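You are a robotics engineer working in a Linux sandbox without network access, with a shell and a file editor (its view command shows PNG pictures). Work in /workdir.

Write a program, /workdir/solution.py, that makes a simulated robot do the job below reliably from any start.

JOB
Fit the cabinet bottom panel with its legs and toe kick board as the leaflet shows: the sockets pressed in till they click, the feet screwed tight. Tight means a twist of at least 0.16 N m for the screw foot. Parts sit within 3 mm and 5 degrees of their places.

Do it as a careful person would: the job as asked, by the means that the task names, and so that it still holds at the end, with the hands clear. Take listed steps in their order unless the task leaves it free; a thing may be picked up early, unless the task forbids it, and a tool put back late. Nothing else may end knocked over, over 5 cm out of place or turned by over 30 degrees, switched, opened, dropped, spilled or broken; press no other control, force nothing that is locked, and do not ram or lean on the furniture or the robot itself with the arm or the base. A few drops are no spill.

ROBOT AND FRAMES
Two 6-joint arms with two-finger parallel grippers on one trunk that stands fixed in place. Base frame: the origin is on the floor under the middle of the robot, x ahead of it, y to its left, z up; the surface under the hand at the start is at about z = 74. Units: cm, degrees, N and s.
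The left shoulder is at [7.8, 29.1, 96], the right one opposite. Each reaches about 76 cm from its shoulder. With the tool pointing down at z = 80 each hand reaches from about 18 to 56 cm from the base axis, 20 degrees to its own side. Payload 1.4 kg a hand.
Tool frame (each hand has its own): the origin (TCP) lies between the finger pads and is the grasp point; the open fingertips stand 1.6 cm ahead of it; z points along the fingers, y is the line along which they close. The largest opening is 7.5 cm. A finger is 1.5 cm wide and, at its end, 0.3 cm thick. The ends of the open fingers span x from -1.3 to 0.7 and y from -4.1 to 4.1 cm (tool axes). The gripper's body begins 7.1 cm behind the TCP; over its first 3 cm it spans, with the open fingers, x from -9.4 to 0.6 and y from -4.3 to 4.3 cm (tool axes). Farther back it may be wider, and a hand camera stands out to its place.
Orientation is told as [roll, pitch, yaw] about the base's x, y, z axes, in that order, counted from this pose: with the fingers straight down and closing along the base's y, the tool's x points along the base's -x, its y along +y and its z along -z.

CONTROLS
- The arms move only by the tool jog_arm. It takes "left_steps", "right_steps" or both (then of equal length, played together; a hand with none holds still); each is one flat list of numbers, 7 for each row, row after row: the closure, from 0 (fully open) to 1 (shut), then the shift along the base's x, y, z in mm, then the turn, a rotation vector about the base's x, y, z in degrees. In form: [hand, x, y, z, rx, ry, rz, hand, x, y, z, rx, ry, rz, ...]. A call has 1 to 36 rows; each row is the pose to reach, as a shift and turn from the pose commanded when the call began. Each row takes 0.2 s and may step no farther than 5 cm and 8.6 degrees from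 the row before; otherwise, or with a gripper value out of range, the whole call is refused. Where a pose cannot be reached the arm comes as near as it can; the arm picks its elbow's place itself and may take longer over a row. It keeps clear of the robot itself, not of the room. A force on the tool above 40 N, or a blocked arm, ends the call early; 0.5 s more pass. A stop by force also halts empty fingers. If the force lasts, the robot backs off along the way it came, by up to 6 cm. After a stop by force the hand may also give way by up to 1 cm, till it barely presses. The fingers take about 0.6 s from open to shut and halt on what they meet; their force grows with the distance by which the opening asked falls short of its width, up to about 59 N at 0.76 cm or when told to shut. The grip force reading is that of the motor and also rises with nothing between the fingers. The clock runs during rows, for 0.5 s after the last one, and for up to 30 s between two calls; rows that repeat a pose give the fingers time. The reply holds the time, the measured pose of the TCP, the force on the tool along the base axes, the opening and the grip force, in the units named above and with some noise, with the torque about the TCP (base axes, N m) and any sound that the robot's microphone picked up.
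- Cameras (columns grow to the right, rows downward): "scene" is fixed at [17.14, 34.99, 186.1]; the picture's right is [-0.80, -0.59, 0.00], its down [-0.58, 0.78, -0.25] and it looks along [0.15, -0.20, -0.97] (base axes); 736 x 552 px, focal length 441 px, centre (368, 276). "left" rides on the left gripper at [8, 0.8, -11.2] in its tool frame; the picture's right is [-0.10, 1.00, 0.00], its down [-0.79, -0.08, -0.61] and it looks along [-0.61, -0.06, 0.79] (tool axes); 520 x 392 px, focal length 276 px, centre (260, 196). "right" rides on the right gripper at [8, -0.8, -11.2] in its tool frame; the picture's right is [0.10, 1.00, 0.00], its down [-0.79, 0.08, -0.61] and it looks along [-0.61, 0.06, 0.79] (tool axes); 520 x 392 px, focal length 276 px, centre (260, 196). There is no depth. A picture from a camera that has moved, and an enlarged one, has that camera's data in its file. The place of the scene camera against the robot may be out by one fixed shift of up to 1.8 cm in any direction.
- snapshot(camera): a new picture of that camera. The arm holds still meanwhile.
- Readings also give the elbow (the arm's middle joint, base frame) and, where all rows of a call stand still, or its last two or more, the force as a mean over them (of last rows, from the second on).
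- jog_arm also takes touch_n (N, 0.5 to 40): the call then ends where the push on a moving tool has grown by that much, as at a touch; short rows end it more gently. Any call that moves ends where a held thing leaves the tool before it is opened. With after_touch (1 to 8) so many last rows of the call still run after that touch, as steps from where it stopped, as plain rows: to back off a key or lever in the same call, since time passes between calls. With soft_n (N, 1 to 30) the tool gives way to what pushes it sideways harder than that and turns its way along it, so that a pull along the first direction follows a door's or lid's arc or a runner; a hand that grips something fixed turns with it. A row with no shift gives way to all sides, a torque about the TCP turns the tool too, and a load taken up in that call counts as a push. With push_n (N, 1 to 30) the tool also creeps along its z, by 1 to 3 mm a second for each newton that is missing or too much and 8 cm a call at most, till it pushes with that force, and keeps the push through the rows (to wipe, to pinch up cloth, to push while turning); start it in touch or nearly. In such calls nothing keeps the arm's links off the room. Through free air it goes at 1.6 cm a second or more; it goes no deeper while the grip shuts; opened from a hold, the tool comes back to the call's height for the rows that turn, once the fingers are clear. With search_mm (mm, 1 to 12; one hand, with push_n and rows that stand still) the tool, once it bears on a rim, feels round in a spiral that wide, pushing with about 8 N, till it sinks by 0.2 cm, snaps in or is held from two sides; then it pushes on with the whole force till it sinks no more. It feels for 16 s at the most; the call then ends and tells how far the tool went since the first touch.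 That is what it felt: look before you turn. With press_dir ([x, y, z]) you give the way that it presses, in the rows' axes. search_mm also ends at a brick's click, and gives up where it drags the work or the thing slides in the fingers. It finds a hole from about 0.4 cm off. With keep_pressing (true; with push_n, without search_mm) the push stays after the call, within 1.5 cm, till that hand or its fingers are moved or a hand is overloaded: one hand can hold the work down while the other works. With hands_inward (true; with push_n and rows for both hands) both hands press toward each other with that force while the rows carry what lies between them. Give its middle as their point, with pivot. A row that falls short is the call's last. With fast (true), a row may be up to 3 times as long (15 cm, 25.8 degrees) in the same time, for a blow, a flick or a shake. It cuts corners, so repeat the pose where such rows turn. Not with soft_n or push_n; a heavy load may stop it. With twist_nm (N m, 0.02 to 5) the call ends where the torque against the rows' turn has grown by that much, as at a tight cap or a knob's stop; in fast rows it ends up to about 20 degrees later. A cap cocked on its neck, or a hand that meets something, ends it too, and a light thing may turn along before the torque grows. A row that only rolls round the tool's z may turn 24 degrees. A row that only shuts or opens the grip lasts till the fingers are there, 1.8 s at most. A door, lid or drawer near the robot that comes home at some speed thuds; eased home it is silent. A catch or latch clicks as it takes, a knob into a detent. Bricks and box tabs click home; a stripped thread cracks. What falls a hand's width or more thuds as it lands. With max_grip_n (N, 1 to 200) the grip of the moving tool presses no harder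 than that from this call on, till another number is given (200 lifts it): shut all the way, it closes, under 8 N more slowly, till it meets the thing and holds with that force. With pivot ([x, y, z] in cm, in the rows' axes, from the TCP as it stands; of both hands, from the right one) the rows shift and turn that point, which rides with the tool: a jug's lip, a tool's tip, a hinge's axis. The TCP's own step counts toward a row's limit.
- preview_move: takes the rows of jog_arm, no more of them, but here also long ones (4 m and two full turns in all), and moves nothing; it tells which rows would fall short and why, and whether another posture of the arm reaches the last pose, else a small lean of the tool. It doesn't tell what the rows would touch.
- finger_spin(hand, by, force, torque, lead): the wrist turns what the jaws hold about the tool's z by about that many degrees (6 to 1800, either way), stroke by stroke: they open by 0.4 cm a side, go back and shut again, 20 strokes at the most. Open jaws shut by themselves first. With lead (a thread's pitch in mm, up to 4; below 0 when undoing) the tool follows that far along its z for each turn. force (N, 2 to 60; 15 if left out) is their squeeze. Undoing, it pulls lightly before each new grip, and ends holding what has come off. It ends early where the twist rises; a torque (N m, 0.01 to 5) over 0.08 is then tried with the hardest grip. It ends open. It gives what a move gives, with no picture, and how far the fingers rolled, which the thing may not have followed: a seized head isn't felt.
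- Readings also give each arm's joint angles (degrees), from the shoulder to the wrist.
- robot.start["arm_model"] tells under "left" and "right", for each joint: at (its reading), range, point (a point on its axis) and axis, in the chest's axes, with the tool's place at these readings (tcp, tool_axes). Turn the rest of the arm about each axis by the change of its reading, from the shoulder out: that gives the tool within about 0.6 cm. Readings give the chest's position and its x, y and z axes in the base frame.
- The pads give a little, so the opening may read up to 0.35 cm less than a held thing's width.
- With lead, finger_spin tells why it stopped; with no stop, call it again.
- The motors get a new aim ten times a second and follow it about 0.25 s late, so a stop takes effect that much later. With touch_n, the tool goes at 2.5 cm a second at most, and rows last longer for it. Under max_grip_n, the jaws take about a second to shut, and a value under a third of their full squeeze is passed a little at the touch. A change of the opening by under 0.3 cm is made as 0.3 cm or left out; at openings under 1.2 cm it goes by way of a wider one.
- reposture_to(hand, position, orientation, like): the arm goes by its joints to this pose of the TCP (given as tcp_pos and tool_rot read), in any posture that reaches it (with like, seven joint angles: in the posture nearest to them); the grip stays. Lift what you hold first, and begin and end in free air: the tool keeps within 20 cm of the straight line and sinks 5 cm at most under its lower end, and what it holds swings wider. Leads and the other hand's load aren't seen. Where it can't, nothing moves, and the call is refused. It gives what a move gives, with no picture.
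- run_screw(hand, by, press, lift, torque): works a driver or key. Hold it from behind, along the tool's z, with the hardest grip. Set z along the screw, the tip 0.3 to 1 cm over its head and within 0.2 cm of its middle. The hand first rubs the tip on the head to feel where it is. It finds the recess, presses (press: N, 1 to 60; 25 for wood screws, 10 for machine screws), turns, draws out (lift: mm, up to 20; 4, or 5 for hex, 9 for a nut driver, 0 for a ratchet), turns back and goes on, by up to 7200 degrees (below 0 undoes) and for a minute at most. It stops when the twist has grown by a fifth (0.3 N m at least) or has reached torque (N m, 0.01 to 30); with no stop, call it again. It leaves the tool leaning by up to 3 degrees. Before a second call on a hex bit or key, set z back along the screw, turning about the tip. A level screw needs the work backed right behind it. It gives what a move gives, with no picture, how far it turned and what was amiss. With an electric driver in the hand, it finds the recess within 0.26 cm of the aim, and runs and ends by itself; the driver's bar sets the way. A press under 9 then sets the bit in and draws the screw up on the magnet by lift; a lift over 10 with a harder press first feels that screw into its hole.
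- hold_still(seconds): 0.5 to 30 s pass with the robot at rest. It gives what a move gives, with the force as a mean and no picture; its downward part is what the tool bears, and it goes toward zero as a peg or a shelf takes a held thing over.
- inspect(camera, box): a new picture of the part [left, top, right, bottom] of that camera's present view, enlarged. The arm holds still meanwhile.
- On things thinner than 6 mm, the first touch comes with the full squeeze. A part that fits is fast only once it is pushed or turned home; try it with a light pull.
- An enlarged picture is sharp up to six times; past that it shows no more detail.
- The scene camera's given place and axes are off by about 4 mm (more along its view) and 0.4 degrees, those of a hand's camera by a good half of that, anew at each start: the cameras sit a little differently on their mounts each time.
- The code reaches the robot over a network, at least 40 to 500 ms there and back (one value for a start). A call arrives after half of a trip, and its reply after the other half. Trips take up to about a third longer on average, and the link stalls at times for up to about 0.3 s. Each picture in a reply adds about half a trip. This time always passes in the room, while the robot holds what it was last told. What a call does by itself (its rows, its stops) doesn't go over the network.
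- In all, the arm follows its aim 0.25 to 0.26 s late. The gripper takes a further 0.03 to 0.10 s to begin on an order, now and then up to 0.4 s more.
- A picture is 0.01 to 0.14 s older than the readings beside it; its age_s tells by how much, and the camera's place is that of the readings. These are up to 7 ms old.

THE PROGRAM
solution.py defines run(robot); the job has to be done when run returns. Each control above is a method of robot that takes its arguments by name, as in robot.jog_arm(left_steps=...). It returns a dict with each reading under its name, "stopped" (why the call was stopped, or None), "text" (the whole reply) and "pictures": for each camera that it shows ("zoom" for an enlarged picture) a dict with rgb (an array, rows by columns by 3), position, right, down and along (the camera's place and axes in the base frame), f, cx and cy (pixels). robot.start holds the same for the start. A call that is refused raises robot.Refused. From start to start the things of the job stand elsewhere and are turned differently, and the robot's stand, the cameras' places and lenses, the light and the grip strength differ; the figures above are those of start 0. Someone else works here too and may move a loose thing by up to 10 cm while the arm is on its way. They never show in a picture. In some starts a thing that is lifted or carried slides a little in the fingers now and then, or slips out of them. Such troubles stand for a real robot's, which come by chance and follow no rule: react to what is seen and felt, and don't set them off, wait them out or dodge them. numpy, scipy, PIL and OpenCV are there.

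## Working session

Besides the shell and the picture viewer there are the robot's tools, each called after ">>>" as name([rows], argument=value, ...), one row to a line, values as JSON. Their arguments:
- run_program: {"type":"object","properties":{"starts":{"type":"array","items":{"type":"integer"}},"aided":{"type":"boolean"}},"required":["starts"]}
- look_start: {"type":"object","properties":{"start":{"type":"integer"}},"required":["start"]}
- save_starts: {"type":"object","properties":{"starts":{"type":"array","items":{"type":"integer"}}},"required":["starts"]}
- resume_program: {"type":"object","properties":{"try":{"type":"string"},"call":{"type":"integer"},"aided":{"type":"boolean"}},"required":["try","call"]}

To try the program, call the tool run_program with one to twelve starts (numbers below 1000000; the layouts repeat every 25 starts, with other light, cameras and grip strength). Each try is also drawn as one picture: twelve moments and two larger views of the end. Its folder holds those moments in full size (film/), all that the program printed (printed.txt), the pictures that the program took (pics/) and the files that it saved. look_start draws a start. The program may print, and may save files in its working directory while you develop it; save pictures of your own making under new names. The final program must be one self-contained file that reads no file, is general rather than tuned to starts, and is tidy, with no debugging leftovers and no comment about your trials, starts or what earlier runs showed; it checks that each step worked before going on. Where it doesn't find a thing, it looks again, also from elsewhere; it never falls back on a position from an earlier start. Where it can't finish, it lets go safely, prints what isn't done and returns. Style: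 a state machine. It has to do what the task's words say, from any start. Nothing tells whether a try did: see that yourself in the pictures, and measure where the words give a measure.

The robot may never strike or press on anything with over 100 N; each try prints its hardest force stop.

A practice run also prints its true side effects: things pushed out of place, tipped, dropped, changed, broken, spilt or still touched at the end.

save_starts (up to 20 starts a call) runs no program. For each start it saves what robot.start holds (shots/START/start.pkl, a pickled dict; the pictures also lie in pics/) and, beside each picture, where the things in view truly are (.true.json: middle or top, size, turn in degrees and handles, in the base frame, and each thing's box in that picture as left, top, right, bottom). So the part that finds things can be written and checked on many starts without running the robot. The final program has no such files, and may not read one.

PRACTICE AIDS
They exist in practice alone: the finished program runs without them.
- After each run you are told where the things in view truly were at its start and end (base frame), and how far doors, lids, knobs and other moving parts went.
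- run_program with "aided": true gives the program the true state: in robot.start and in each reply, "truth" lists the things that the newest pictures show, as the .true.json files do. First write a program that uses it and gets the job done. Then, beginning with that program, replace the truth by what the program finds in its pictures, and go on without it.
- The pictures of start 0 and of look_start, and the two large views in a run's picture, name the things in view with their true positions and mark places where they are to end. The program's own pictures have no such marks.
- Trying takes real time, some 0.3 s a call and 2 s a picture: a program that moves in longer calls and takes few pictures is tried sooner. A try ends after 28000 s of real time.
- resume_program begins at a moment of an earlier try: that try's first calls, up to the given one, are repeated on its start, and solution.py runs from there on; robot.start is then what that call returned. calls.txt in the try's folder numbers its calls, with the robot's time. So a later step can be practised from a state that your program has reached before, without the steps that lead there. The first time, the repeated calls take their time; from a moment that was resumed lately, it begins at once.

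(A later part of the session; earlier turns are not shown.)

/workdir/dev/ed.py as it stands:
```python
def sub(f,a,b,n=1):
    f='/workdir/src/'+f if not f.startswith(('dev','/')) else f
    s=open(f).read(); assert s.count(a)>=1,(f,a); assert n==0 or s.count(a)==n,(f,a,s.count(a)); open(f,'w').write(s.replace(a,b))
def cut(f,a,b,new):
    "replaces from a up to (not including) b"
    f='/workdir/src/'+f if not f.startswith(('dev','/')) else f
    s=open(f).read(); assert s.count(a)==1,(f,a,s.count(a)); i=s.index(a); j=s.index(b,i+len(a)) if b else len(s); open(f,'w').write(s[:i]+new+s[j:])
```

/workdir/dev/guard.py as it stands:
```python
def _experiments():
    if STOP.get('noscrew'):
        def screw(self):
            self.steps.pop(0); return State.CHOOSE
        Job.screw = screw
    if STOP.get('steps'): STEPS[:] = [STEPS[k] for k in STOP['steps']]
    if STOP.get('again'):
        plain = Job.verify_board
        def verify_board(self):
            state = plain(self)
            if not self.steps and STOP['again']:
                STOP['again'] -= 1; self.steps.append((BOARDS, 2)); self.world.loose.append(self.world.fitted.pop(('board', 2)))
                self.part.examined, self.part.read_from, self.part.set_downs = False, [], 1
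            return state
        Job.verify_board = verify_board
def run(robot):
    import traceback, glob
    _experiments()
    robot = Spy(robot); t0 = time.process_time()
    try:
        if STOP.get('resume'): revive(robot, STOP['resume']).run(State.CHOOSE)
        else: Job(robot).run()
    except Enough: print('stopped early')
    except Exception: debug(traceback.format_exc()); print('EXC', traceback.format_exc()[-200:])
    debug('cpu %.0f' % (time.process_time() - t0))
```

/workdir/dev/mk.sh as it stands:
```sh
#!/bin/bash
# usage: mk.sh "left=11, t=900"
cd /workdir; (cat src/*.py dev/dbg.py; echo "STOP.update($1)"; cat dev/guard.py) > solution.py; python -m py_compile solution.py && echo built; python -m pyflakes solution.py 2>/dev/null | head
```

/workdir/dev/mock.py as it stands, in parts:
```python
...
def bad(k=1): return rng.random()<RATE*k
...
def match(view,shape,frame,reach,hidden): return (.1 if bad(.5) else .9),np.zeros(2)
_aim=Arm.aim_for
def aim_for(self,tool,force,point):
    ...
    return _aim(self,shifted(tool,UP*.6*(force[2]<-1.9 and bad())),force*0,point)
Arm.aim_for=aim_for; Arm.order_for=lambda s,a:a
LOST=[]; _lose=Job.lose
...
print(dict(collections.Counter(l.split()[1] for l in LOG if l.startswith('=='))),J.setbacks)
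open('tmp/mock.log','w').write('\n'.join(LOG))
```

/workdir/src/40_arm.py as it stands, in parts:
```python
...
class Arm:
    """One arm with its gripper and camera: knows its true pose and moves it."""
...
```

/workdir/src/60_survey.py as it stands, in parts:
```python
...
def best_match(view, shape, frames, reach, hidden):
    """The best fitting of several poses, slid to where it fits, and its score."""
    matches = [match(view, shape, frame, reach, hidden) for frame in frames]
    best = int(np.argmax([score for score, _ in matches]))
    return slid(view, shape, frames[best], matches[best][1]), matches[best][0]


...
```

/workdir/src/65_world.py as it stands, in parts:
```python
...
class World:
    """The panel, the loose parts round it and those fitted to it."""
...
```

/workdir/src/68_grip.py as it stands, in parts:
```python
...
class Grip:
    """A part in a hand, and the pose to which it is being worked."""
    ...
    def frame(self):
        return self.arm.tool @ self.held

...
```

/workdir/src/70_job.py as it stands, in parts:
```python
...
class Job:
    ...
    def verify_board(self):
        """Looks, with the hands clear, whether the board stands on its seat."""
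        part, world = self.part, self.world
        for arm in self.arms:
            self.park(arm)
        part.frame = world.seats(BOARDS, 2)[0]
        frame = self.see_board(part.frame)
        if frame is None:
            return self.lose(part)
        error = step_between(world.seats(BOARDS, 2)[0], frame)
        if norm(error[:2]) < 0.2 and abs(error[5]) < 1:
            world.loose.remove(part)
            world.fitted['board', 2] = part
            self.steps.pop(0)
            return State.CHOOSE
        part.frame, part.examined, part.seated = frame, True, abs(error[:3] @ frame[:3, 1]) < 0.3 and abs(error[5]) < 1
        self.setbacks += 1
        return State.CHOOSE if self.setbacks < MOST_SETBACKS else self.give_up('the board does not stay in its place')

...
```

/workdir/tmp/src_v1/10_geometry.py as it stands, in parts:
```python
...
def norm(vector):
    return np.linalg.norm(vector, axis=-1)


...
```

```bash
cd /workdir && cat src/50_plan.py src/60_survey.py
```

```text
# ---------------------------------------------------------------- planning

Move = namedtuple('Move', 'arm hold grip target final cost')
Obstacles = namedtuple('Obstacles', 'supports others')
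BACK_OFF = 6.0
LIFT = 2.8
REGRIP_COST = 4.0


def hand_points(width):
    """Centres and radii of balls that cover the hand, in the tool frame."""
    balls = []
    for z, back, thick in [(1.5, -0.6, 0.3), (0.6, -1.3, 0.45), (-0.5, -2.1, 0.65), (-1.5, -2.9, 0.9),
                           (-2.6, -4.0, 1.3), (-3.6, -5.4, 1.8), (-4.6, -7.4, 2.2), (-5.6, -9.4, 2.5)]:
        for x, side, out in itertools.product(np.linspace(0.6, back, int((0.6 - back) / 1.4) + 2), (1, -1), (0, thick)):
            balls.append([x, side * (width / 2 + out), z, 0.4 * (z < -3)])
    balls += [[x, y, -7.6, 1.5] for x in np.linspace(-8.4, -0.4, 5) for y in np.linspace(-3.4, 3.4, 4)]
    balls += [[-4.4, 0, z, 3.6] for z in (-11, -14, -17)] + [[-8.5, 0, -9.8, 2], [8.4, 0, -12.1, 2.6]]
    balls += [[x, 0, -12.1, 1.2] for x in (0, 1.7, 3.4, 5.1)]
    balls = np.array(balls)
    return balls[:, :3], balls[:, 3]


def arm_points(side, joints):
    """Centres and radii of balls that cover the wrist and forearm."""
    swing, lift = np.radians(-side * joints[..., :1]), np.radians(joints[..., 1:2])
    fore = lift + np.radians(joints[..., 2:3])
    pitch = fore + np.radians(joints[..., 3:4])
    ahead = np.concatenate([np.cos(swing), np.sin(swing), 0 * swing], -1)

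    def way(angle):
        return np.sin(angle) * ahead + np.cos(angle) * UP

    elbow = shoulder(side) + 2 * ahead + 26.4 * way(lift)
    bend = elbow + 24.5 * way(fore) + 6 * way(fore - np.pi / 2)
    motor = bend + 7.4 * way(pitch) + 6 * way(pitch - np.pi / 2)
    return np.stack([motor, bend, 0.75 * bend + 0.25 * elbow, (bend + elbow) / 2], -2), np.full(4, 4.8)


def clearance(points, radii, things, table=False):
    """The least gap, up to 3 cm, between each set of balls and the things."""
    flat, sizes = points.reshape(-1, 3), np.broadcast_to(radii, points.shape[:-1]).ravel()
    gaps = np.minimum(flat[:, 2] - TABLE_Z - sizes, 3.0) if table else np.full(len(flat), 3.0)
    low, high = (flat - sizes[:, None]).min(0) - 3, (flat + sizes[:, None]).max(0) + 3
    for shape, frame in things:
        corners = apply(frame, shape.corners)
        if (corners.min(0) < high).all() and (corners.max(0) > low).all():
            local = apply(inv(frame), flat)
            near = np.flatnonzero((abs(local - shape.middle) - shape.size / 2).max(1) - sizes < 3)
            for solid in shape.solids:
                gap = (local[near] @ solid.normals.T - solid.offsets).max(1) - sizes[near]
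                gaps[near] = np.minimum(gaps[near], gap)
    return gaps.reshape(points.shape[:-1]).min(-1)


def robot_points(side, tools, width):
    """The balls of hand and arm for each tool pose."""
    hand, hand_radii = hand_points(width)
    arm, arm_radii = arm_points(side, joints_for(side, tools))
    return np.concatenate([apply(tools, hand), arm], -2), np.r_[hand_radii, arm_radii]


def backed_off(tools, share=1.0):
    return pose(share * UP) @ tools @ pose([0, 0, -share * BACK_OFF])


def grip_at(hold, headings, tilts):
    """Tool poses in the part's frame."""
    axes = tool_axes(headings, tilts)
    pad = np.array([hold.pad[0], 0, hold.pad[1]])
    drop = -(axes[:, 2] @ (np.array([[0.6, 0, 1.6], [-0.6, 0, 1.5]]) - pad).T).min(1)
    return pose(np.maximum(hold.height, hold.floor + drop)[:, None] * UP + [hold.along, 0, 0] - axes @ pad, axes)


def grips_of(part, arms, thorough):
    """The ways to take a part: the holds, and the tool poses in its frame.  thorough: also those for tight spots."""
    kind = part.kind
    level = np.degrees(np.arctan2(part.frame[2, 1], part.frame[2, 0])) if 10 < lean_of(part.frame) < 170 else 0
    choices = [(hold, 1) for hold in kind.holds]
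    if thorough:
        choices += [(hold._replace(cost=hold.cost + 2.2 - play, play=play), 0.5)
                    for hold in kind.holds + kind.spare_holds for play in (1.5, 0.8)]
    holds, grips = [], []
    for hold, step in choices:
        headings = hold.headings or level + np.arange(0, 360, 15 * step)
        tools = grip_at(hold, *(grid.ravel() for grid in np.meshgrid(headings, np.arange(-180, 180, 7.5 * step))))
        useful = np.isfinite([posture_costs(arm, part.frame @ tools, LIFT) for arm in arms]).any(0)
        tools = tools[useful | ((step == 1) & (tools[:, 2, 2] < 0.8))]
        points, radii = hand_points(hold.width + 0.3)
        if len(tools):
            tools = tools[clearance(apply(tools, points), radii, [(kind.shape, np.eye(4))]) > 0.05]
        holds, grips = holds + [hold] * len(tools), [*grips, *tools]
    return holds, np.array(grips)


def posture_costs(arm, tools, rise):
    """How awkward it is to work at each tool pose; infinite where the arm can't."""
    costs = np.full(len(tools), np.inf)
    lowest = apply(tools, [[0, 2, 1.5], [0, -2, 1.5], [-9.4, 0, -4.7], [10, 0, -11]])[..., 2].min(-1)
    able = (tools[:, 2, 2] < -0.25) & (abs(tools[:, 2, 1]) < 0.65) & (lowest > TABLE_Z)
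    able[able] = joint_margin(arm.joints_near(tools[able])) > 4
    tools = tools[able]
    joints = np.array([arm.joints_near(at) for at in (tools, shifted(tools, rise * UP), backed_off(tools))])
    margin, stretch = joint_margin(joints).min(0), ramp(joints[..., 2].min(0), 65, 30)
    tilt = np.degrees(np.arccos(-tools[:, 2, 2].clip(-1, 1)))
    outward = np.degrees(np.arcsin(-tools[:, 2, 0].clip(-1, 1)))
    costs[able] = np.where(margin > 4, (tilt / 50) ** 2 + 3 * ramp(tilt, 52, 75) + 3 * ramp(margin, 22, 4) ** 2
                           + stretch ** 2 + 4 * tools[:, 2, 1] ** 2 + 0.5 * ramp(outward, 15, -15), np.inf)
    return costs


def crowding_costs(arm, tools, holds, rise, obstacles):
    """What it costs to come so near to other things at each tool pose; infinite where the hand would hit them."""
    costs = np.zeros(len(tools))
    for hold in set(holds):
        mine = np.array([other == hold for other in holds])
        opened = np.stack([backed_off(tools[mine], share) for share in (0, 0.15, 0.4, 0.7, 1)], 1)
        shut = np.stack([shifted(tools[mine], share * rise * UP) for share in (0.5, 1)], 1)
        (wide, radii), (narrow, _) = robot_points(arm.side, opened, hold.width + hold.play), robot_points(arm.side, shut, hold.width)
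        points = np.concatenate([wide, narrow], 1)
        under = clearance(points, radii, obstacles.supports, table=True).min(1)
        beside = clearance(points, radii, obstacles.others).min(1)
        costs[mine] = np.where((under > 0.05) & (beside > 0.15), 3 * ramp(beside, 1.6, 0.15) ** 2 + 2 * ramp(under, 0.35, 0.05), np.inf)
    return costs


def cheapest_carries(costs, seats, regrip, direct):
    """The best run of up to four carries (grip, from, to) from place 0 to one of the places 1 to seats, and its cost."""
    reached, runs, best = np.r_[0, np.full(costs.shape[1] - 1, np.inf)], {0: []}, (None, np.inf)
    for count in range(4 if len(costs) else 0):
        taking = reached + costs
        putting = taking.min(1)[:, None] + costs
        grips, reached = putting.argmin(0), putting.min(0)
        sources = taking.argmin(1)[grips]
        runs = {place: runs[sources[place]] + [(grips[place], sources[place], place)] for place in np.flatnonzero(np.isfinite(reached))}
        seat = 1 + reached[1:seats + 1].argmin()
        if reached[seat] < best[1] and (direct or count):
            best = runs[seat], reached[seat]
        reached[:seats + 1] = np.inf
        reached += regrip
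    return best


def choose_move(arms, part, seats, stops, obstacles, direct=True, slides=None, held=None):
    """The next carry of a part: to one of its seats, or to a stop from which another grip gets it further.

    direct: whether it may go to a seat at once.  slides: for a thorough search, the poses to which it can be
    dragged.  held: the Move whose grip already holds it.
    """
    holds, grips = grips_of(part, arms, slides is not None)
    if held:
        holds, grips = holds + [held.hold], np.r_[grips, [held.grip]]
    stops = [*stops, *(slides or [])]
    places = np.array([part.frame, *seats, *stops])
    rises, weights = np.array([(LIFT, 1)] + [(part.kind.rise, 1.5)] * len(seats) + [(LIFT, 0.6)] * len(stops)).T
    extra = np.array([hold.cost / 2 for hold in holds])
    costs = np.array([[weight * posture_costs(arm, place @ grips, rise) + extra for arm in arms]
                      for place, rise, weight in zip(places, rises, weights)])
    costs[1:len(places) - len(slides or []), :, [hold.pad == PAST_TIPS for hold in holds]] = np.inf
    for tool in part.shunned:
        costs[0] += 3 * (norm((part.frame @ grips)[:, :3, :3] - tool[:3, :3]).sum(1) < 0.9)
    if held:
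        costs[0] = np.inf
        costs[0, arms.index(held.arm), -1] = 0
    costs = costs.reshape(len(places), -1).T
    checked = np.isinf(costs)
    checked[:, 0] |= bool(held)
    for attempt in range(120):
        rows = np.flatnonzero(np.isfinite(costs).sum(1) > 1)
        carries, total = cheapest_carries(costs[rows], len(seats), REGRIP_COST * (1 + part.set_downs / 2), direct)
        if not carries:
            break
        if all(checked[rows[row], ends].all() for row, *ends in carries):
            row, _, place = carries[0]
            owner, grip = divmod(rows[row], len(grips))
            return Move(arms[owner], holds[grip], grips[grip], places[place], place <= len(seats), total)
        for _, *ends in carries:
            rows = np.argsort(np.where(checked[:, ends].all(1), np.inf, costs[:, ends].sum(1)))[:24 + 6 * attempt]
            for place, (owner, arm) in itertools.product(ends, enumerate(arms)):
                mine = rows[~checked[rows, place] & (rows // len(grips) == owner)]
                grip = mine % len(grips)
                costs[mine, place] += crowding_costs(arm, places[place] @ grips[grip], [holds[k] for k in grip], rises[place], obstacles)
                checked[mine, place] = True
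                rows = rows[np.isfinite(costs[rows, place])]
    return None


def choose_stroke(arms, seat, obstacles):
    """The arm, and the tool poses round a foot (clockwise, 7.5 degrees apart) that turn it farthest in one stroke."""
    headings, best = np.arange(360, -360, -7.5), (-np.inf, None, None)
    for arm, tilt in itertools.product(arms, (0, 8, 16, 24, 32, 45)):
        grips = grip_at(FEET.holds[0], headings, np.full(len(headings), tilt))
        costs = posture_costs(arm, seat @ grips, 1.5)
        able = np.flatnonzero(costs < 3.2)
        costs[able] += crowding_costs(arm, seat @ grips[able], FEET.holds[:1] * len(able), 1.5, obstacles) / 3
        for run in np.split(np.arange(len(costs)), np.flatnonzero(~(costs < 4))):
            merit = len(run) * (1 - abs(tilt - 16) / 100)
            if len(run) > 5 and merit > best[0]:
                best = merit, arm, grips[run[1:]]
    return best[1:]


def route(arm, tool, obstacles, load=None):
    """Joint readings that take the tool to a pose over whatever is in the way; load: points that ride with it."""
    start, end = arm.joints, arm.joints_at(tool)
    share = np.linspace(0, 1, 31)[:, None]
    bump = np.sin(np.pi / 2 * ramp(np.minimum(share, 1 - share), 0, 0.3))
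    width, best = max(arm.width, FULL_OPENING * (1 - arm.closure)), None
    for ahead, rise in itertools.product((0, 4, 8, -4), (0, 3, 6, 10, 14, 19)):
        wait = 0.25 * ramp(rise + abs(ahead), 0, 9)
        plain = np.array([linkage(arm.side, joints)[0] for joints in start + ramp(share, wait, 1 - wait) * (end - start)])
        heights = plain[:, 2, 3:]
        detour = bump * (ahead * np.eye(3)[0] + np.maximum(heights[[0, -1]].max() + rise - 3 - heights, rise / 3) * UP * (rise > 0))
        path = np.clip(joints_for(arm.side, shifted(plain, detour)), JOINT_LOW + 3 * bump - 2, JOINT_HIGH - 3 * bump + 2)
        tools = np.array([true_tool(arm.side, joints, arm.errors) for joints in path])
        points, radii = robot_points(arm.side, tools, width)
        if load is not None:
            points, radii = np.concatenate([points, apply(tools, load)], 1), np.r_[radii, np.zeros(len(load))]
        gaps = clearance(points, radii, obstacles.supports + obstacles.others, table=True)
        wanted = np.min([gaps[k] - 0.1 + 0.25 * norm(points - points[k]).max(1) for k in (0, -1)] + [np.full(len(path), 2.5)], 0)
        short = np.maximum(wanted - gaps, 0).max() + (abs(np.diff(path, axis=0)).max() > 40)
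        if best is None or short < best[0] - 0.1:
            best = short, path
        if short < 0.2:
            break
    if best[0] > 0.3: debug('   route short %.1f' % best[0], arm.name, start, end, load is not None, why_short(arm, best[1], width, load, obstacles))
    return list(best[1][1:-1]) + [end]


def travel(arm, tool, obstacles, load=None):
    """Takes the tool to a pose in free air: briskly when empty, gently with a load."""
    arm.follow(route(arm, tool, obstacles, load), *((7.0, 14.0) if load is None else (4.0, 7.5)))
    if arm.lagging or not arm.aim_known:
        debug('resync', arm.name, arm.aim_known, arm.aim - arm.joints)
        arm.reposture(arm.aim)
        if arm.lagging:
            raise Setback(f'the {arm.name} arm is held back')


# ---------------------------------------------------------------- finding things

ON_TABLE, LYING = [1, 1, 0.15, 0.5, 0.5, 8], [1, 1, 0.2, 4, 4, 8]


def upright(frame, height):
    return pose([*frame[:2, 3], height], rot_about('z', yaw_of(frame)))


def best_match(view, shape, frames, reach, hidden):
    """The best fitting of several poses, slid to where it fits, and its score."""
    matches = [match(view, shape, frame, reach, hidden) for frame in frames]
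    best = int(np.argmax([score for score, _ in matches]))
    return slid(view, shape, frames[best], matches[best][1]), matches[best][0]


def turned(shape, frame, angles):
    """The pose turned about the upright through the shape's middle."""
    middle = pose(apply(frame, shape.middle))
    return [middle @ turn('z', angle) @ inv(middle) @ frame for angle in angles]


def white_in(view, panel):
    """The colour of the panel's face."""
    points = np.array(list(itertools.product(np.arange(-7, 7), np.arange(-10, 10), [0])))
    points = apply(panel, points)
    pixels = view.project(points[view.shows(points, 2)])
    pixels = pixels[sample(view.hidden, pixels) == 0]
    return np.array([np.percentile(sample(view.rgb[..., c], pixels), 60) for c in range(3)])


class SceneCamera:
    """The fixed camera; the panel tells its height and what is white."""

    def __init__(self, robot):
        self.robot, self.correction, self.white, self.wide = robot, np.eye(4), None, None

    def look(self):
        self.wide = View(self.robot.snapshot(camera='scene')['pictures']['scene'], self.white, self.correction)
        return self.wide

    def zoom(self, point, span):
        """An enlarged picture about span (cm) high round a point."""
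        box = self.wide.box(point, span)
        return View(self.robot.inspect(camera='scene', box=box)['pictures']['zoom'], self.white, self.correction)

    def find_panel(self):
        """The panel's pose, or None."""
        view = self.look()
        grid = np.stack(np.meshgrid(np.arange(10, 85, 0.5), np.arange(-60, 60, 0.5), [PANEL_Z], indexing='ij'), -1)[:, :, 0]
        blue = sample(view.rgb[..., 2], view.project(grid))
        contrast = cv2.blur(blue, (60, 44)) - cv2.blur(blue, (72, 56))
        panel = pose(grid[np.unravel_index(contrast.argmax(), contrast.shape)])
        self.white = white_in(view, panel)
        view = self.zoom(panel[:3, 3], 48)
        panel, _ = best_match(view, PANEL, turned(PANEL, panel, range(-20, 21, 4)), 3, view.hidden)
        found = max((fit(view, PANEL, frame, [2, 2, 1.5, 0.4, 0.4, 5], reach=1.0) for frame in turned(PANEL, panel, (0, 180))),
                    key=lambda result: result.support)
        if found.support < 0.5:
            return None
        middle = found.frame[:3, 3]
        self.correction = shifted(self.correction, (middle - view.eye) * (PANEL_Z - middle[2]) / (middle - view.eye)[2])
        return upright(pose(view.lift(view.project(middle), PANEL_Z), found.frame[:3, :3]), PANEL_Z)


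def camera_in_tool(side):
    along, right = np.array([-0.61, -0.06 * side, 0.79]), np.array([-0.1 * side, 1, 0])
    return pose([8, 0.8 * side, -11.2], Rotation.from_matrix(np.array([right, np.cross(along, right), along]).T).as_matrix())


def viewpoints(arm, point, distances, obstacles, lowest):
    """Free tool poses from which the hand's camera looks at a point, just past the fingertips."""
    heading, tilt, roll, distance = np.array(list(itertools.product(range(-180, 180, 15), range(-15, 70, 10), (-20, 0, 20), distances))).T
    axes = tool_axes(heading, tilt) @ rot_about('x', roll)
    camera = camera_in_tool(arm.side)
    tools = pose(point - (axes @ (camera[:3, 3] + distance[:, None] * (camera[:3, :3] @ unit(np.array([0, -0.25, 1]))))[..., None])[..., 0], axes)
    tools = tools[(tools[:, 2, 3] > lowest) & (joint_margin(arm.joints_near(tools)) > 15)]
    if len(tools):
        tools = tools[clearance(*robot_points(arm.side, tools, FULL_OPENING), obstacles.supports + obstacles.others, table=True) > 2.9]
    return tools


def calibration_poses(arm, panel, obstacles, count=6):
    """Views of the panel that tell the most about the arm's errors, in an order that keeps the way short."""
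    tools = viewpoints(arm, panel[:3, 3], (26, 33, 41, 50), obstacles, TABLE_Z + 15)
    tools = tools[::len(tools) // 250 + 1]
    if len(tools) < count:
        return tools
    joints, slopes = arm.joints_near(tools), []
    for tool, angles in zip(tools, joints):
        turning = jacobian(arm.side, angles, panel[:3, 3]).T * np.c_[[np.radians(100) / 0.06] * 3 + [1 / 0.12] * 3]
        shifting = np.r_[np.eye(3) / 0.06, np.zeros((3, 3))]
        blur = max(norm(apply(tool, camera_in_tool(arm.side)[:3, 3]) - panel[:3, 3]) / 33, 1) ** 2
        slopes.append(np.c_[turning, turning * weight_torques(arm.side, angles), shifting] * ERROR_SPREAD[:15] / blur)
    known, chosen = np.eye(15), []
    for _ in range(count):
        chosen.append(max(set(range(len(tools))) - set(chosen), key=lambda k: np.linalg.slogdet(known + slopes[k].T @ slopes[k])[1]))
        known = known + slopes[chosen[-1]].T @ slopes[chosen[-1]]
    order = min(itertools.permutations(chosen), key=lambda order: abs(np.diff([arm.joints, *joints[list(order)]], axis=0)).max(1).sum())
    return tools[list(order)]


def calibrate(arm, panel, obstacles, things):
    """Fits the arm's errors and its camera's mount to several views of the panel and of its own fingertips."""
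    sightings, mounts = [], []

    def misses(errors):
        parts = [(errors - ERROR_MEAN) / ERROR_SPREAD]
        for joints, seen, weight in sightings:
            frame = true_tool(arm.side, joints, errors) @ nudged(np.eye(4), errors[18:]) @ arm.mount @ seen
            parts.append(weight @ step_between(panel, frame))
        return np.concatenate(parts)

    for tool in calibration_poses(arm, panel, obstacles):
        travel(arm, tool, obstacles)
        view, tool = arm.look(), arm.tool
        if not sightings:
            arm.white = view.white = white_in(view, panel)
        hidden = view.mask(things, 5)
        guess, _ = best_match(view, PANEL, turned(PANEL, panel, range(-6, 7, 3)), 4 if len(sightings) < 3 else 2, hidden)
        found = fit(view, PANEL, guess, [2, 2, 1.5, 3, 3, 4], hidden, reach=1.6)
        roots = cv2.dilate(view.paint(np.zeros_like(hidden), gripper_body(arm.width), tool), np.ones((13, 13), np.uint8))
        tips = fit(view, fingertips(arm.width), tool, [0.3, 0.3, 0.3, 0.2, 0.2, 0.2], roots, 0.5, tool[:3, :3])
        debug('cal', arm.name, arm.joints, step_between(panel, found.frame), '%.2f %.2f' % (found.support, tips.support), step_between(np.eye(4), inv(tips.frame) @ tool))
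        if found.support > 0.5:
            spread = np.linalg.inv(found.information + 1e-3 * np.eye(6)) + np.diag([0.04] * 3 + [0.1] * 3) ** 2
            correction = tool @ nudged(np.eye(4), arm.errors[18:]) @ arm.mount
            sightings.append((arm.joints, inv(correction) @ found.frame, np.linalg.cholesky(np.linalg.inv(spread)).T))
        if tips.support > 0.75:
            mounts.append(step_between(np.eye(4), inv(tips.frame) @ tool @ nudged(np.eye(4), arm.errors[18:]) @ arm.mount))
            arm.mount = nudged(np.eye(4), np.median(mounts, 0))
        arm.errors = least_squares(misses, arm.errors, x_scale=ERROR_SPREAD, loss='soft_l1', f_scale=2, max_nfev=8).x
    debug('errors', arm.errors, np.median(mounts, 0), misses(arm.errors)[24:].reshape(-1, 6))
    return len(sightings) >= 4
```

```bash
cd /workdir && grep -n "^==\|ENTRY\|move\|SETBACK" tmp/mock.log | cut -c1-150 | awk 'NR<=70 || (NR>330 && NR<400)'; grep -c . tmp/mock.log
```

```text
1:== CHOOSE ('socket', 0)
2:  move socket [52.44 26.42 76.41] lean 0 True left (3.9, (-0.15, 0.9), 2.6, 2.0) tilt 15 cost 0.2 True [50.83 16.06 74.8 ]
3:== APPROACH ('socket', 0)
5:== GRASP ('socket', 0)
9:== CARRY ('socket', 0)
11:== LINE_UP ('socket', 0)
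18:== ENTER ('socket', 0)
23:  ENTRY socket 0 0.55 IN 
24:== PRESS_HOME ('socket', 0)
28:== VERIFY ('socket', 0)
31:== CHOOSE ('socket', 1)
32:  move socket [41.89 44.4  75.62] lean 0 False left (3.9, (-0.15, 0.9), 2.6, 2.0) tilt 30 cost 0.9 True [50.86 -4.96 74.8 ]
33:== APPROACH ('socket', 1)
35:== GRASP ('socket', 1)
39:== CARRY ('socket', 1)
41:== LINE_UP ('socket', 1)
48:== ENTER ('socket', 1)
53:  ENTRY socket 0 0.54 IN 
54:== PRESS_HOME ('socket', 1)
58:== VERIFY ('socket', 1)
61:== CHOOSE ('socket', 2)
62:  move socket [31.28 35.05 75.69] lean 0 False left (3.9, (-0.15, 0.9), 2.6, 2.0) tilt 15 cost 0.2 True [38.99 16.04 74.8 ]
63:== APPROACH ('socket', 2)
65:== GRASP ('socket', 2)
69:== CARRY ('socket', 2)
71:== LINE_UP ('socket', 2)
78:== ENTER ('socket', 2)
83:  ENTRY socket 0 0.55 IN 
84:== PRESS_HOME ('socket', 2)
88:== VERIFY ('socket', 2)
91:== CHOOSE ('socket', 3)
92:  move socket [63.66 37.68 75.54] lean 0 False left (3.9, (-0.15, 0.9), 2.6, 2.0) tilt 30 cost 1.0 True [39.   -4.95 74.8 ]
93:== APPROACH ('socket', 3)
95:== GRASP ('socket', 3)
99:== CARRY ('socket', 3)
101:== LINE_UP ('socket', 3)
108:== ENTER ('socket', 3)
113:  ENTRY socket 0 0.55 IN 
114:== PRESS_HOME ('socket', 3)
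118:== VERIFY ('socket', 3)
121:== CHOOSE ('leg', 0)
122:  move leg [ 27.45 -18.92  77.78] lean 0 False left (3.0, (-0.5, 0.1), 4.4, 0) tilt 22 cost 0.9 True [50.78 16.08 76.8 ]
123:== READ_TENON ('leg', 0)
125:== CHOOSE ('leg', 0)
126:  move leg [ 27.4  -18.92  77.78] lean 0 False left (3.0, (-0.5, 0.1), 4.4, 0) tilt 22 cost 0.9 True [50.78 16.08 76.8 ]
127:== APPROACH ('leg', 0)
129:== GRASP ('leg', 0)
133:== CARRY ('leg', 0)
135:== LINE_UP ('leg', 0)
144:== ENTER ('leg', 0)
150:  ENTRY leg 0 1.25 OUT 
152:== LINE_UP ('leg', 0)
161:== ENTER ('leg', 0)
166:  ENTRY leg 1 1.25 OUT 
168:== LINE_UP ('leg', 0)
177:== ENTER ('leg', 0)
183:  ENTRY leg 2 1.25 OUT 
185:== LINE_UP ('leg', 0)
194:== ENTER ('leg', 0)
199:  ENTRY leg 3 1.25 OUT 
201:== LINE_UP ('leg', 0)
210:== ENTER ('leg', 0)
216:  ENTRY leg 4 1.25 OUT 
218:== LINE_UP ('leg', 0)
227:== ENTER ('leg', 0)
232:  ENTRY leg 5 1.25 OUT 
234:SETBACK the leg does not go in
235:== RECOVER ('leg', 0)
237:== CARRY ('leg', 0)
239:== SET_DOWN ('leg', 0)
1310:== LINE_UP ('leg', 3)
1319:== ENTER ('leg', 3)
1324:  ENTRY leg 5 1.24 OUT 
1326:SETBACK the leg does not go in
1327:== RECOVER ('leg', 3)
1329:== CARRY ('leg', 3)
1331:== SET_DOWN ('leg', 3)
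1336:== CHOOSE ('leg', 3)
1337:  move leg [40.75  5.73 79.6 ] lean 0 False left (3.0, (-0.5, 0.1), 6.0, 0) tilt 15 cost 0.6 True [38.93 -4.77 76.8 ]
1338:== READ_TENON ('leg', 3)
1340:== CHOOSE ('leg', 3)
1341:  move leg [40.79  5.69 79.6 ] lean 0 False left (3.0, (-0.5, 0.1), 6.0, 0) tilt 15 cost 0.6 True [38.93 -4.77 76.8 ]
1342:== APPROACH ('leg', 3)
1344:== GRASP ('leg', 3)
1348:== CARRY ('leg', 3)
1350:== LINE_UP ('leg', 3)
1359:== ENTER ('leg', 3)
1365:  ENTRY leg 0 1.25 OUT 
1367:== LINE_UP ('leg', 3)
1376:== ENTER ('leg', 3)
1381:  ENTRY leg 1 1.25 OUT 
1383:== LINE_UP ('leg', 3)
1392:== ENTER ('leg', 3)
1398:  ENTRY leg 2 1.25 OUT 
1400:== LINE_UP ('leg', 3)
1409:== ENTER ('leg', 3)
1414:  ENTRY leg 3 1.25 OUT 
1416:== LINE_UP ('leg', 3)
1425:== ENTER ('leg', 3)
1431:  ENTRY leg 4 1.25 OUT 
1433:== LINE_UP ('leg', 3)
1442:== ENTER ('leg', 3)
1447:  ENTRY leg 5 1.25 OUT 
1449:SETBACK the leg does not go in
1450:== RECOVER ('leg', 3)
1452:== CARRY ('leg', 3)
1454:== SET_DOWN ('leg', 3)
1459:== CHOOSE ('leg', 3)
1460:  move leg [40.71  5.79 79.6 ] lean 0 False left (3.0, (-0.5, 0.1), 6.0, 0) tilt 15 cost 0.6 True [38.9  -4.71 76.8 ]
1461:== READ_TENON ('leg', 3)
1463:== CHOOSE ('leg', 3)
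1464:  move leg [40.72  5.81 79.6 ] lean 0 False left (3.0, (-0.5, 0.1), 6.0, 0) tilt 15 cost 0.6 True [38.9  -4.71 76.8 ]
1465:== APPROACH ('leg', 3)
1467:== GRASP ('leg', 3)
1471:== CARRY ('leg', 3)
1473:== LINE_UP ('leg', 3)
1482:== ENTER ('leg', 3)
1488:  ENTRY leg 0 1.25 OUT 
1490:== LINE_UP ('leg', 3)
1499:== ENTER ('leg', 3)
1504:  ENTRY leg 1 1.25 OUT 
1506:== LINE_UP ('leg', 3)
1515:== ENTER ('leg', 3)
1521:  ENTRY leg 2 1.25 OUT 
1523:== LINE_UP ('leg', 3)
1532:== ENTER ('leg', 3)
1537:  ENTRY leg 3 1.25 OUT 
1539:== LINE_UP ('leg', 3)
1548:== ENTER ('leg', 3)
1554:  ENTRY leg 4 1.25 OUT 
1556:== LINE_UP ('leg', 3)
1565:== ENTER ('leg', 3)
1570:  ENTRY leg 5 1.25 OUT 
1572:SETBACK the leg does not go in
1573:== RECOVER ('leg', 3)
1574:== VERIFY ('leg', 3)
1577:== CHOOSE ('clip', 2)
1578:  move clip [54.9  45.21 74.75] lean 0 False left (4.0, (-0.15, 0.9), 0.8, 0.2) tilt 15 cost 2.8 True [38.91 16.32 78.4 ]
1579:== APPROACH ('clip', 2)
5450
```

```bash
cd /workdir && python - <<'E'
exec(open('dev/ed.py').read())
sub('dev/mock.py',"Arm.aim_for=aim_for;","""_press=Grip.press
def press(self,height,force,rows=4,place=None):
    if force>=3 and force==self.entry.force and not bad(3): height=min(height,self.entry.inside-.15)
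    return _press(self,height,force,rows,place)
Grip.press=press
_facing=World.facing
World.facing=lambda s,v,b:(b.frame,0 if bad(3) else 1)
Arm.aim_for=aim_for;""")
E
export OMP_NUM_THREADS=1; sed -i "s#open('tmp/mock.log','w')#open('tmp/mock%s.log'%sys.argv[2],'w')#" dev/mock.py
(timeout 560 python dev/mock.py runs/022_start1/s0049_J.pkl 1 0 > tmp/m1.txt 2>&1 &) ; timeout 560 python dev/mock.py $(ls runs/022_start2/s*_J.pkl | head -1) 2 0.05 > tmp/m2.txt 2>&1; sleep 5; cat tmp/m1.txt tmp/m2.txt
```

```text
Not done: board
Gave up: the board does not stay in its place
{'CHOOSE': 62, 'APPROACH': 46, 'GRASP': 45, 'CARRY': 37, 'LINE_UP': 30, 'ENTER': 18, 'PRESS_HOME': 32, 'VERIFY': 14, 'RECOVER': 4, 'SURVEY': 2, 'READ_TENON': 4, 'SET_DOWN': 9, 'SCREW': 4, 'MEASURE_BOARD': 8, 'VERIFY_BOARD': 21, 'FINISH': 1, 'DONE': 1} 25
```

```bash
cd /workdir && sleep 20; cat tmp/m1.txt; ls tmp/mock*.log; grep -n "^==\|ENTRY\|move\|SETBACK\|board" tmp/mock2.log | cut -c1-170 | tail -90 | head -70
```

```text
tmp/mock.log
tmp/mock2.log
1208:== APPROACH ('board', 2)
1210:== GRASP ('board', 2)
1214:== CARRY ('board', 2)
1216:== LINE_UP ('board', 2)
1219:  board [ 2.36  3.24 -0.   -0.    0.    0.03] 0.90 1.00 0.90 info 100 [2.3  3.28 4.83 0.07 0.17 0.04] TRUE 
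1223:  board [ 2.02  2.83  0.   -0.    0.01  0.04] 0.90 1.00 0.90 info 100 [1.92 2.8  2.29 0.13 0.09 0.06] TRUE 
1225:== CARRY ('board', 2)
1228:== SET_DOWN ('board', 2)
1233:== CHOOSE ('board', 2)
1234:  move board [56.97 37.17 80.6 ] lean 0 False left (1.2, (-1.0, -1.0), 8.4, 0) tilt 15 cost 0.2 True [42.47 16.8  75.8 ]
1235:== MEASURE_BOARD ('board', 2)
1238:== CHOOSE ('board', 2)
1239:  move board [56.97 37.16 80.59] lean 0 False left (1.2, (-1.0, -1.0), 8.4, 0) tilt 15 cost 0.2 True [42.47 16.8  75.8 ]
1240:== APPROACH ('board', 2)
1242:== GRASP ('board', 2)
1246:== CARRY ('board', 2)
1248:== LINE_UP ('board', 2)
1251:  board [ 2.32  3.23 -0.    0.   -0.01  0.02] 0.90 1.00 0.90 info 100 [2.25 3.28 4.83 0.08 0.15 0.02] TRUE 
1255:  board [ 2.37  3.27  0.   -0.    0.    0.02] 0.90 1.00 0.90 info 100 [2.28 3.22 2.29 0.11 0.09 0.04] TRUE 
1257:== CARRY ('board', 2)
1260:== SET_DOWN ('board', 2)
1265:== CHOOSE ('board', 2)
1266:  move board [56.97 37.16 80.6 ] lean 0 False left (1.2, (-1.0, -1.0), 8.4, 0) tilt 15 cost 0.2 True [42.46 16.8  75.8 ]
1267:== MEASURE_BOARD ('board', 2)
1270:== CHOOSE ('board', 2)
1271:  move board [56.98 37.18 80.6 ] lean 0 False left (1.2, (-1.0, -1.0), 8.4, 0) tilt 15 cost 0.2 True [42.46 16.8  75.8 ]
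1272:== APPROACH ('board', 2)
1274:== GRASP ('board', 2)
1278:== CARRY ('board', 2)
1279:SETBACK the board is not in the fingers
1280:== RECOVER ('board', 2)
1281:== VERIFY_BOARD ('board', 2)
1283:  board [ 2.43  3.22 -0.   -0.    0.   -0.05] 0.90 1.00 0.90 info 100 [ 2.43  3.22 -0.   -0.    0.   -0.05] TRUE 
1284:== CHOOSE ('board', 2)
1285:  move board [44.89 20.02 80.6 ] lean 0 False left (1.2, (-1.0, -1.0), 8.4, 0) tilt 15 cost 0.2 True [42.45 16.8  75.8 ]
1286:== APPROACH ('board', 2)
1288:== GRASP ('board', 2)
1290:== PRESS_HOME ('board', 2)
1292:  board [ 2.34  3.23 -0.01  0.   -0.01  0.02] 0.90 1.00 0.90 info 100 [ 4.66  6.52 -0.01  0.02  0.22 -0.09] TRUE 
1295:  board [ 2.34  3.21 -0.   -0.01 -0.    0.  ] 0.90 1.00 0.90 info 100 [ 4.32  6.02 -0.01 -0.    0.01 -0.02] TRUE 
1298:  board [ 2.38  3.23 -0.   -0.   -0.    0.06] 0.90 1.00 0.90 info 100 [ 3.83  5.3  -0.01  0.    0.01  0.2 ] TRUE 
1301:  board [ 2.31  3.23  0.    0.   -0.01 -0.02] 0.90 1.00 0.90 info 100 [ 3.37  4.88 -0.01  0.01  0.   -0.26] TRUE 
1304:  board [ 2.33  3.23 -0.    0.    0.    0.04] 0.90 1.00 0.90 info 100 [ 3.02  4.41 -0.01  0.01  0.01 -0.19] TRUE 
1307:== VERIFY_BOARD ('board', 2)
1309:  board [ 2.37  3.23 -0.    0.01  0.01  0.  ] 0.90 1.00 0.90 info 100 [ 2.37  3.23 -0.    0.01  0.01 -0.01] TRUE 
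1310:== CHOOSE ('board', 2)
1311:  move board [45.04 20.23 80.6 ] lean 0 False left (1.2, (-1.0, -1.0), 8.4, 0) tilt 15 cost 0.2 True [42.67 16.99 75.8 ]
1312:== APPROACH ('board', 2)
1314:== GRASP ('board', 2)
1316:== PRESS_HOME ('board', 2)
1318:  board [ 2.41  3.24 -0.01 -0.   -0.    0.03] 0.90 1.00 0.90 info 100 [ 4.66  6.56 -0.01  0.    0.23  0.08] TRUE 
1321:  board [ 2.03  2.85  0.   -0.01 -0.    0.04] 0.90 1.00 0.90 info 100 [ 3.93  5.69 -0.01 -0.01  0.01  0.02] TRUE 
1324:  board [ 2.37  3.25 -0.    0.01 -0.01 -0.01] 0.90 1.00 0.90 info 100 [ 3.92  5.59 -0.01  0.01  0.   -0.03] TRUE 
1327:  board [ 2.37  3.25  0.   -0.01 -0.01 -0.02] 0.90 1.00 0.90 info 100 [ 3.55  5.11 -0.01 -0.01 -0.   -0.03] TRUE 
1330:  board [ 2.36  3.23  0.    0.   -0.   -0.01] 0.90 1.00 0.90 info 100 [ 3.19  4.61 -0.01  0.01  0.   -0.01] TRUE 
1333:== VERIFY_BOARD ('board', 2)
1335:  board [ 2.3   3.24 -0.   -0.01 -0.01 -0.  ] 0.90 1.00 0.90 info 100 [ 2.3   3.25 -0.   -0.01 -0.01 -0.  ] TRUE 
1336:== CHOOSE ('board', 2)
1337:  move board [45.   20.23 80.6 ] lean 0 False left (1.2, (-1.0, -1.0), 8.4, 0) tilt 15 cost 0.2 True [42.7  16.98 75.8 ]
1338:== APPROACH ('board', 2)
1340:== GRASP ('board', 2)
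1342:== PRESS_HOME ('board', 2)
1344:  board [ 2.33  3.26 -0.01  0.   -0.01  0.04] 0.90 1.00 0.90 info 100 [ 4.52  6.61 -0.01  0.03  0.21  0.05] TRUE 
1347:  board [ 2.35  3.23  0.    0.   -0.    0.02] 0.90 1.00 0.90 info 100 [ 4.18  6.12 -0.01  0.    0.01  0.01] TRUE 
1350:  board [ 1.4   3.55  0.   -0.08 -0.02  0.5 ] 0.90 1.00 0.90 info 100 [ 2.89  5.95 -0.   -0.08 -0.01  0.49] TRUE 
1353:  board [ 2.36  3.23  0.   -0.   -0.    0.  ] 0.90 1.00 0.90 info 100 [ 3.49  5.15 -0.01 -0.    0.01 -0.  ] TRUE 
1356:  board [ 2.35  3.25 -0.    0.01  0.01 -0.04] 0.90 1.00 0.90 info 100 [ 1.76  3.11 -0.01  0.01  0.02 11.87] TRUE 
1359:== VERIFY_BOARD ('board', 2)
1361:  board [ 2.94  2.69 -0.   -0.01 -0.01 -0.02] 0.90 1.00 0.90 info 100 [ 2.95  2.69 -0.   -0.01 -0.01 -0.03] TRUE 
1362:== CHOOSE ('board', 2)
```

```bash
cd /workdir && pkill -f mock.py; python - <<'E'
exec(open('dev/ed.py').read())
sub('dev/mock.py',"_aim=Arm.aim_for","def best_match(view,shape,frames,reach,hidden): return frames[len(frames)//2],(.1 if bad(.5) else .9)\n_aim=Arm.aim_for")
sub('src/70_job.py',"""        part.frame, part.examined, part.seated = frame, True, abs(error[:3] @ frame[:3, 1]) < 0.3 and abs(error[5]) < 1
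""","""        part.frame, part.examined = frame, True
        part.seated = abs(error[:3] @ frame[:3, 1]) < 0.3 and norm(error[:2]) < 1.2 and abs(error[5]) < 1
""")
E
export OMP_NUM_THREADS=1
(timeout 400 python dev/mock.py runs/022_start1/s0049_J.pkl 1 0 > tmp/m1.txt 2>&1 &) ; timeout 400 python dev/mock.py $(ls runs/022_start6/s*_J.pkl | head -1) 3 0.06 > tmp/m2.txt 2>&1; sleep 5; cat tmp/m1.txt tmp/m2.txt; sh dev/mk.sh "noscrew=1, again=2, t=1500, setbacks=8, views=('pick','board','measure')"
```

```text
All parts are fitted.
{'CHOOSE': 27, 'APPROACH': 16, 'GRASP': 16, 'CARRY': 16, 'LINE_UP': 15, 'ENTER': 15, 'PRESS_HOME': 15, 'VERIFY': 14, 'READ_TENON': 4, 'SCREW': 4, 'MEASURE_BOARD': 2, 'SET_DOWN': 1, 'VERIFY_BOARD': 1, 'FINISH': 1, 'DONE': 1} 0
All parts are fitted.
{'CHOOSE': 28, 'APPROACH': 18, 'GRASP': 17, 'CARRY': 16, 'LINE_UP': 17, 'ENTER': 17, 'PRESS_HOME': 15, 'VERIFY': 14, 'SURVEY': 2, 'SET_DOWN': 1, 'READ_TENON': 4, 'RECOVER': 1, 'SCREW': 4, 'MEASURE_BOARD': 1, 'VERIFY_BOARD': 1, 'FINISH': 1, 'DONE': 1} 1
built
Traceback (most recent call last):
  File "<stdin>", line 3, in <module>
  File "<string>", line 3, in sub
FileNotFoundError: [Errno 2] No such file or directory: '/workdir/src/src/70_job.py'
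```

```bash
cd /workdir && cat dev/ed.py; python - <<'E'
exec(open('dev/ed.py').read())
sub('70_job.py',"""        part.frame, part.examined, part.seated = frame, True, abs(error[:3] @ frame[:3, 1]) < 0.3 and abs(error[5]) < 1
""","""        part.frame, part.examined = frame, True
        part.seated = abs(error[:3] @ frame[:3, 1]) < 0.3 and norm(error[:2]) < 1.2 and abs(error[5]) < 1
""")
E
sh dev/mk.sh "noscrew=1, again=2, t=1500, setbacks=8, views=('pick','board','measure')"
```

```text
def sub(f,a,b,n=1):
    f='/workdir/src/'+f if not f.startswith(('dev','/')) else f
    s=open(f).read(); assert s.count(a)>=1,(f,a); assert n==0 or s.count(a)==n,(f,a,s.count(a)); open(f,'w').write(s.replace(a,b))
def cut(f,a,b,new):
    "replaces from a up to (not including) b"
    f='/workdir/src/'+f if not f.startswith(('dev','/')) else f
    s=open(f).read(); assert s.count(a)==1,(f,a,s.count(a)); i=s.index(a); j=s.index(b,i+len(a)) if b else len(s); open(f,'w').write(s[:i]+new+s[j:])
built
```

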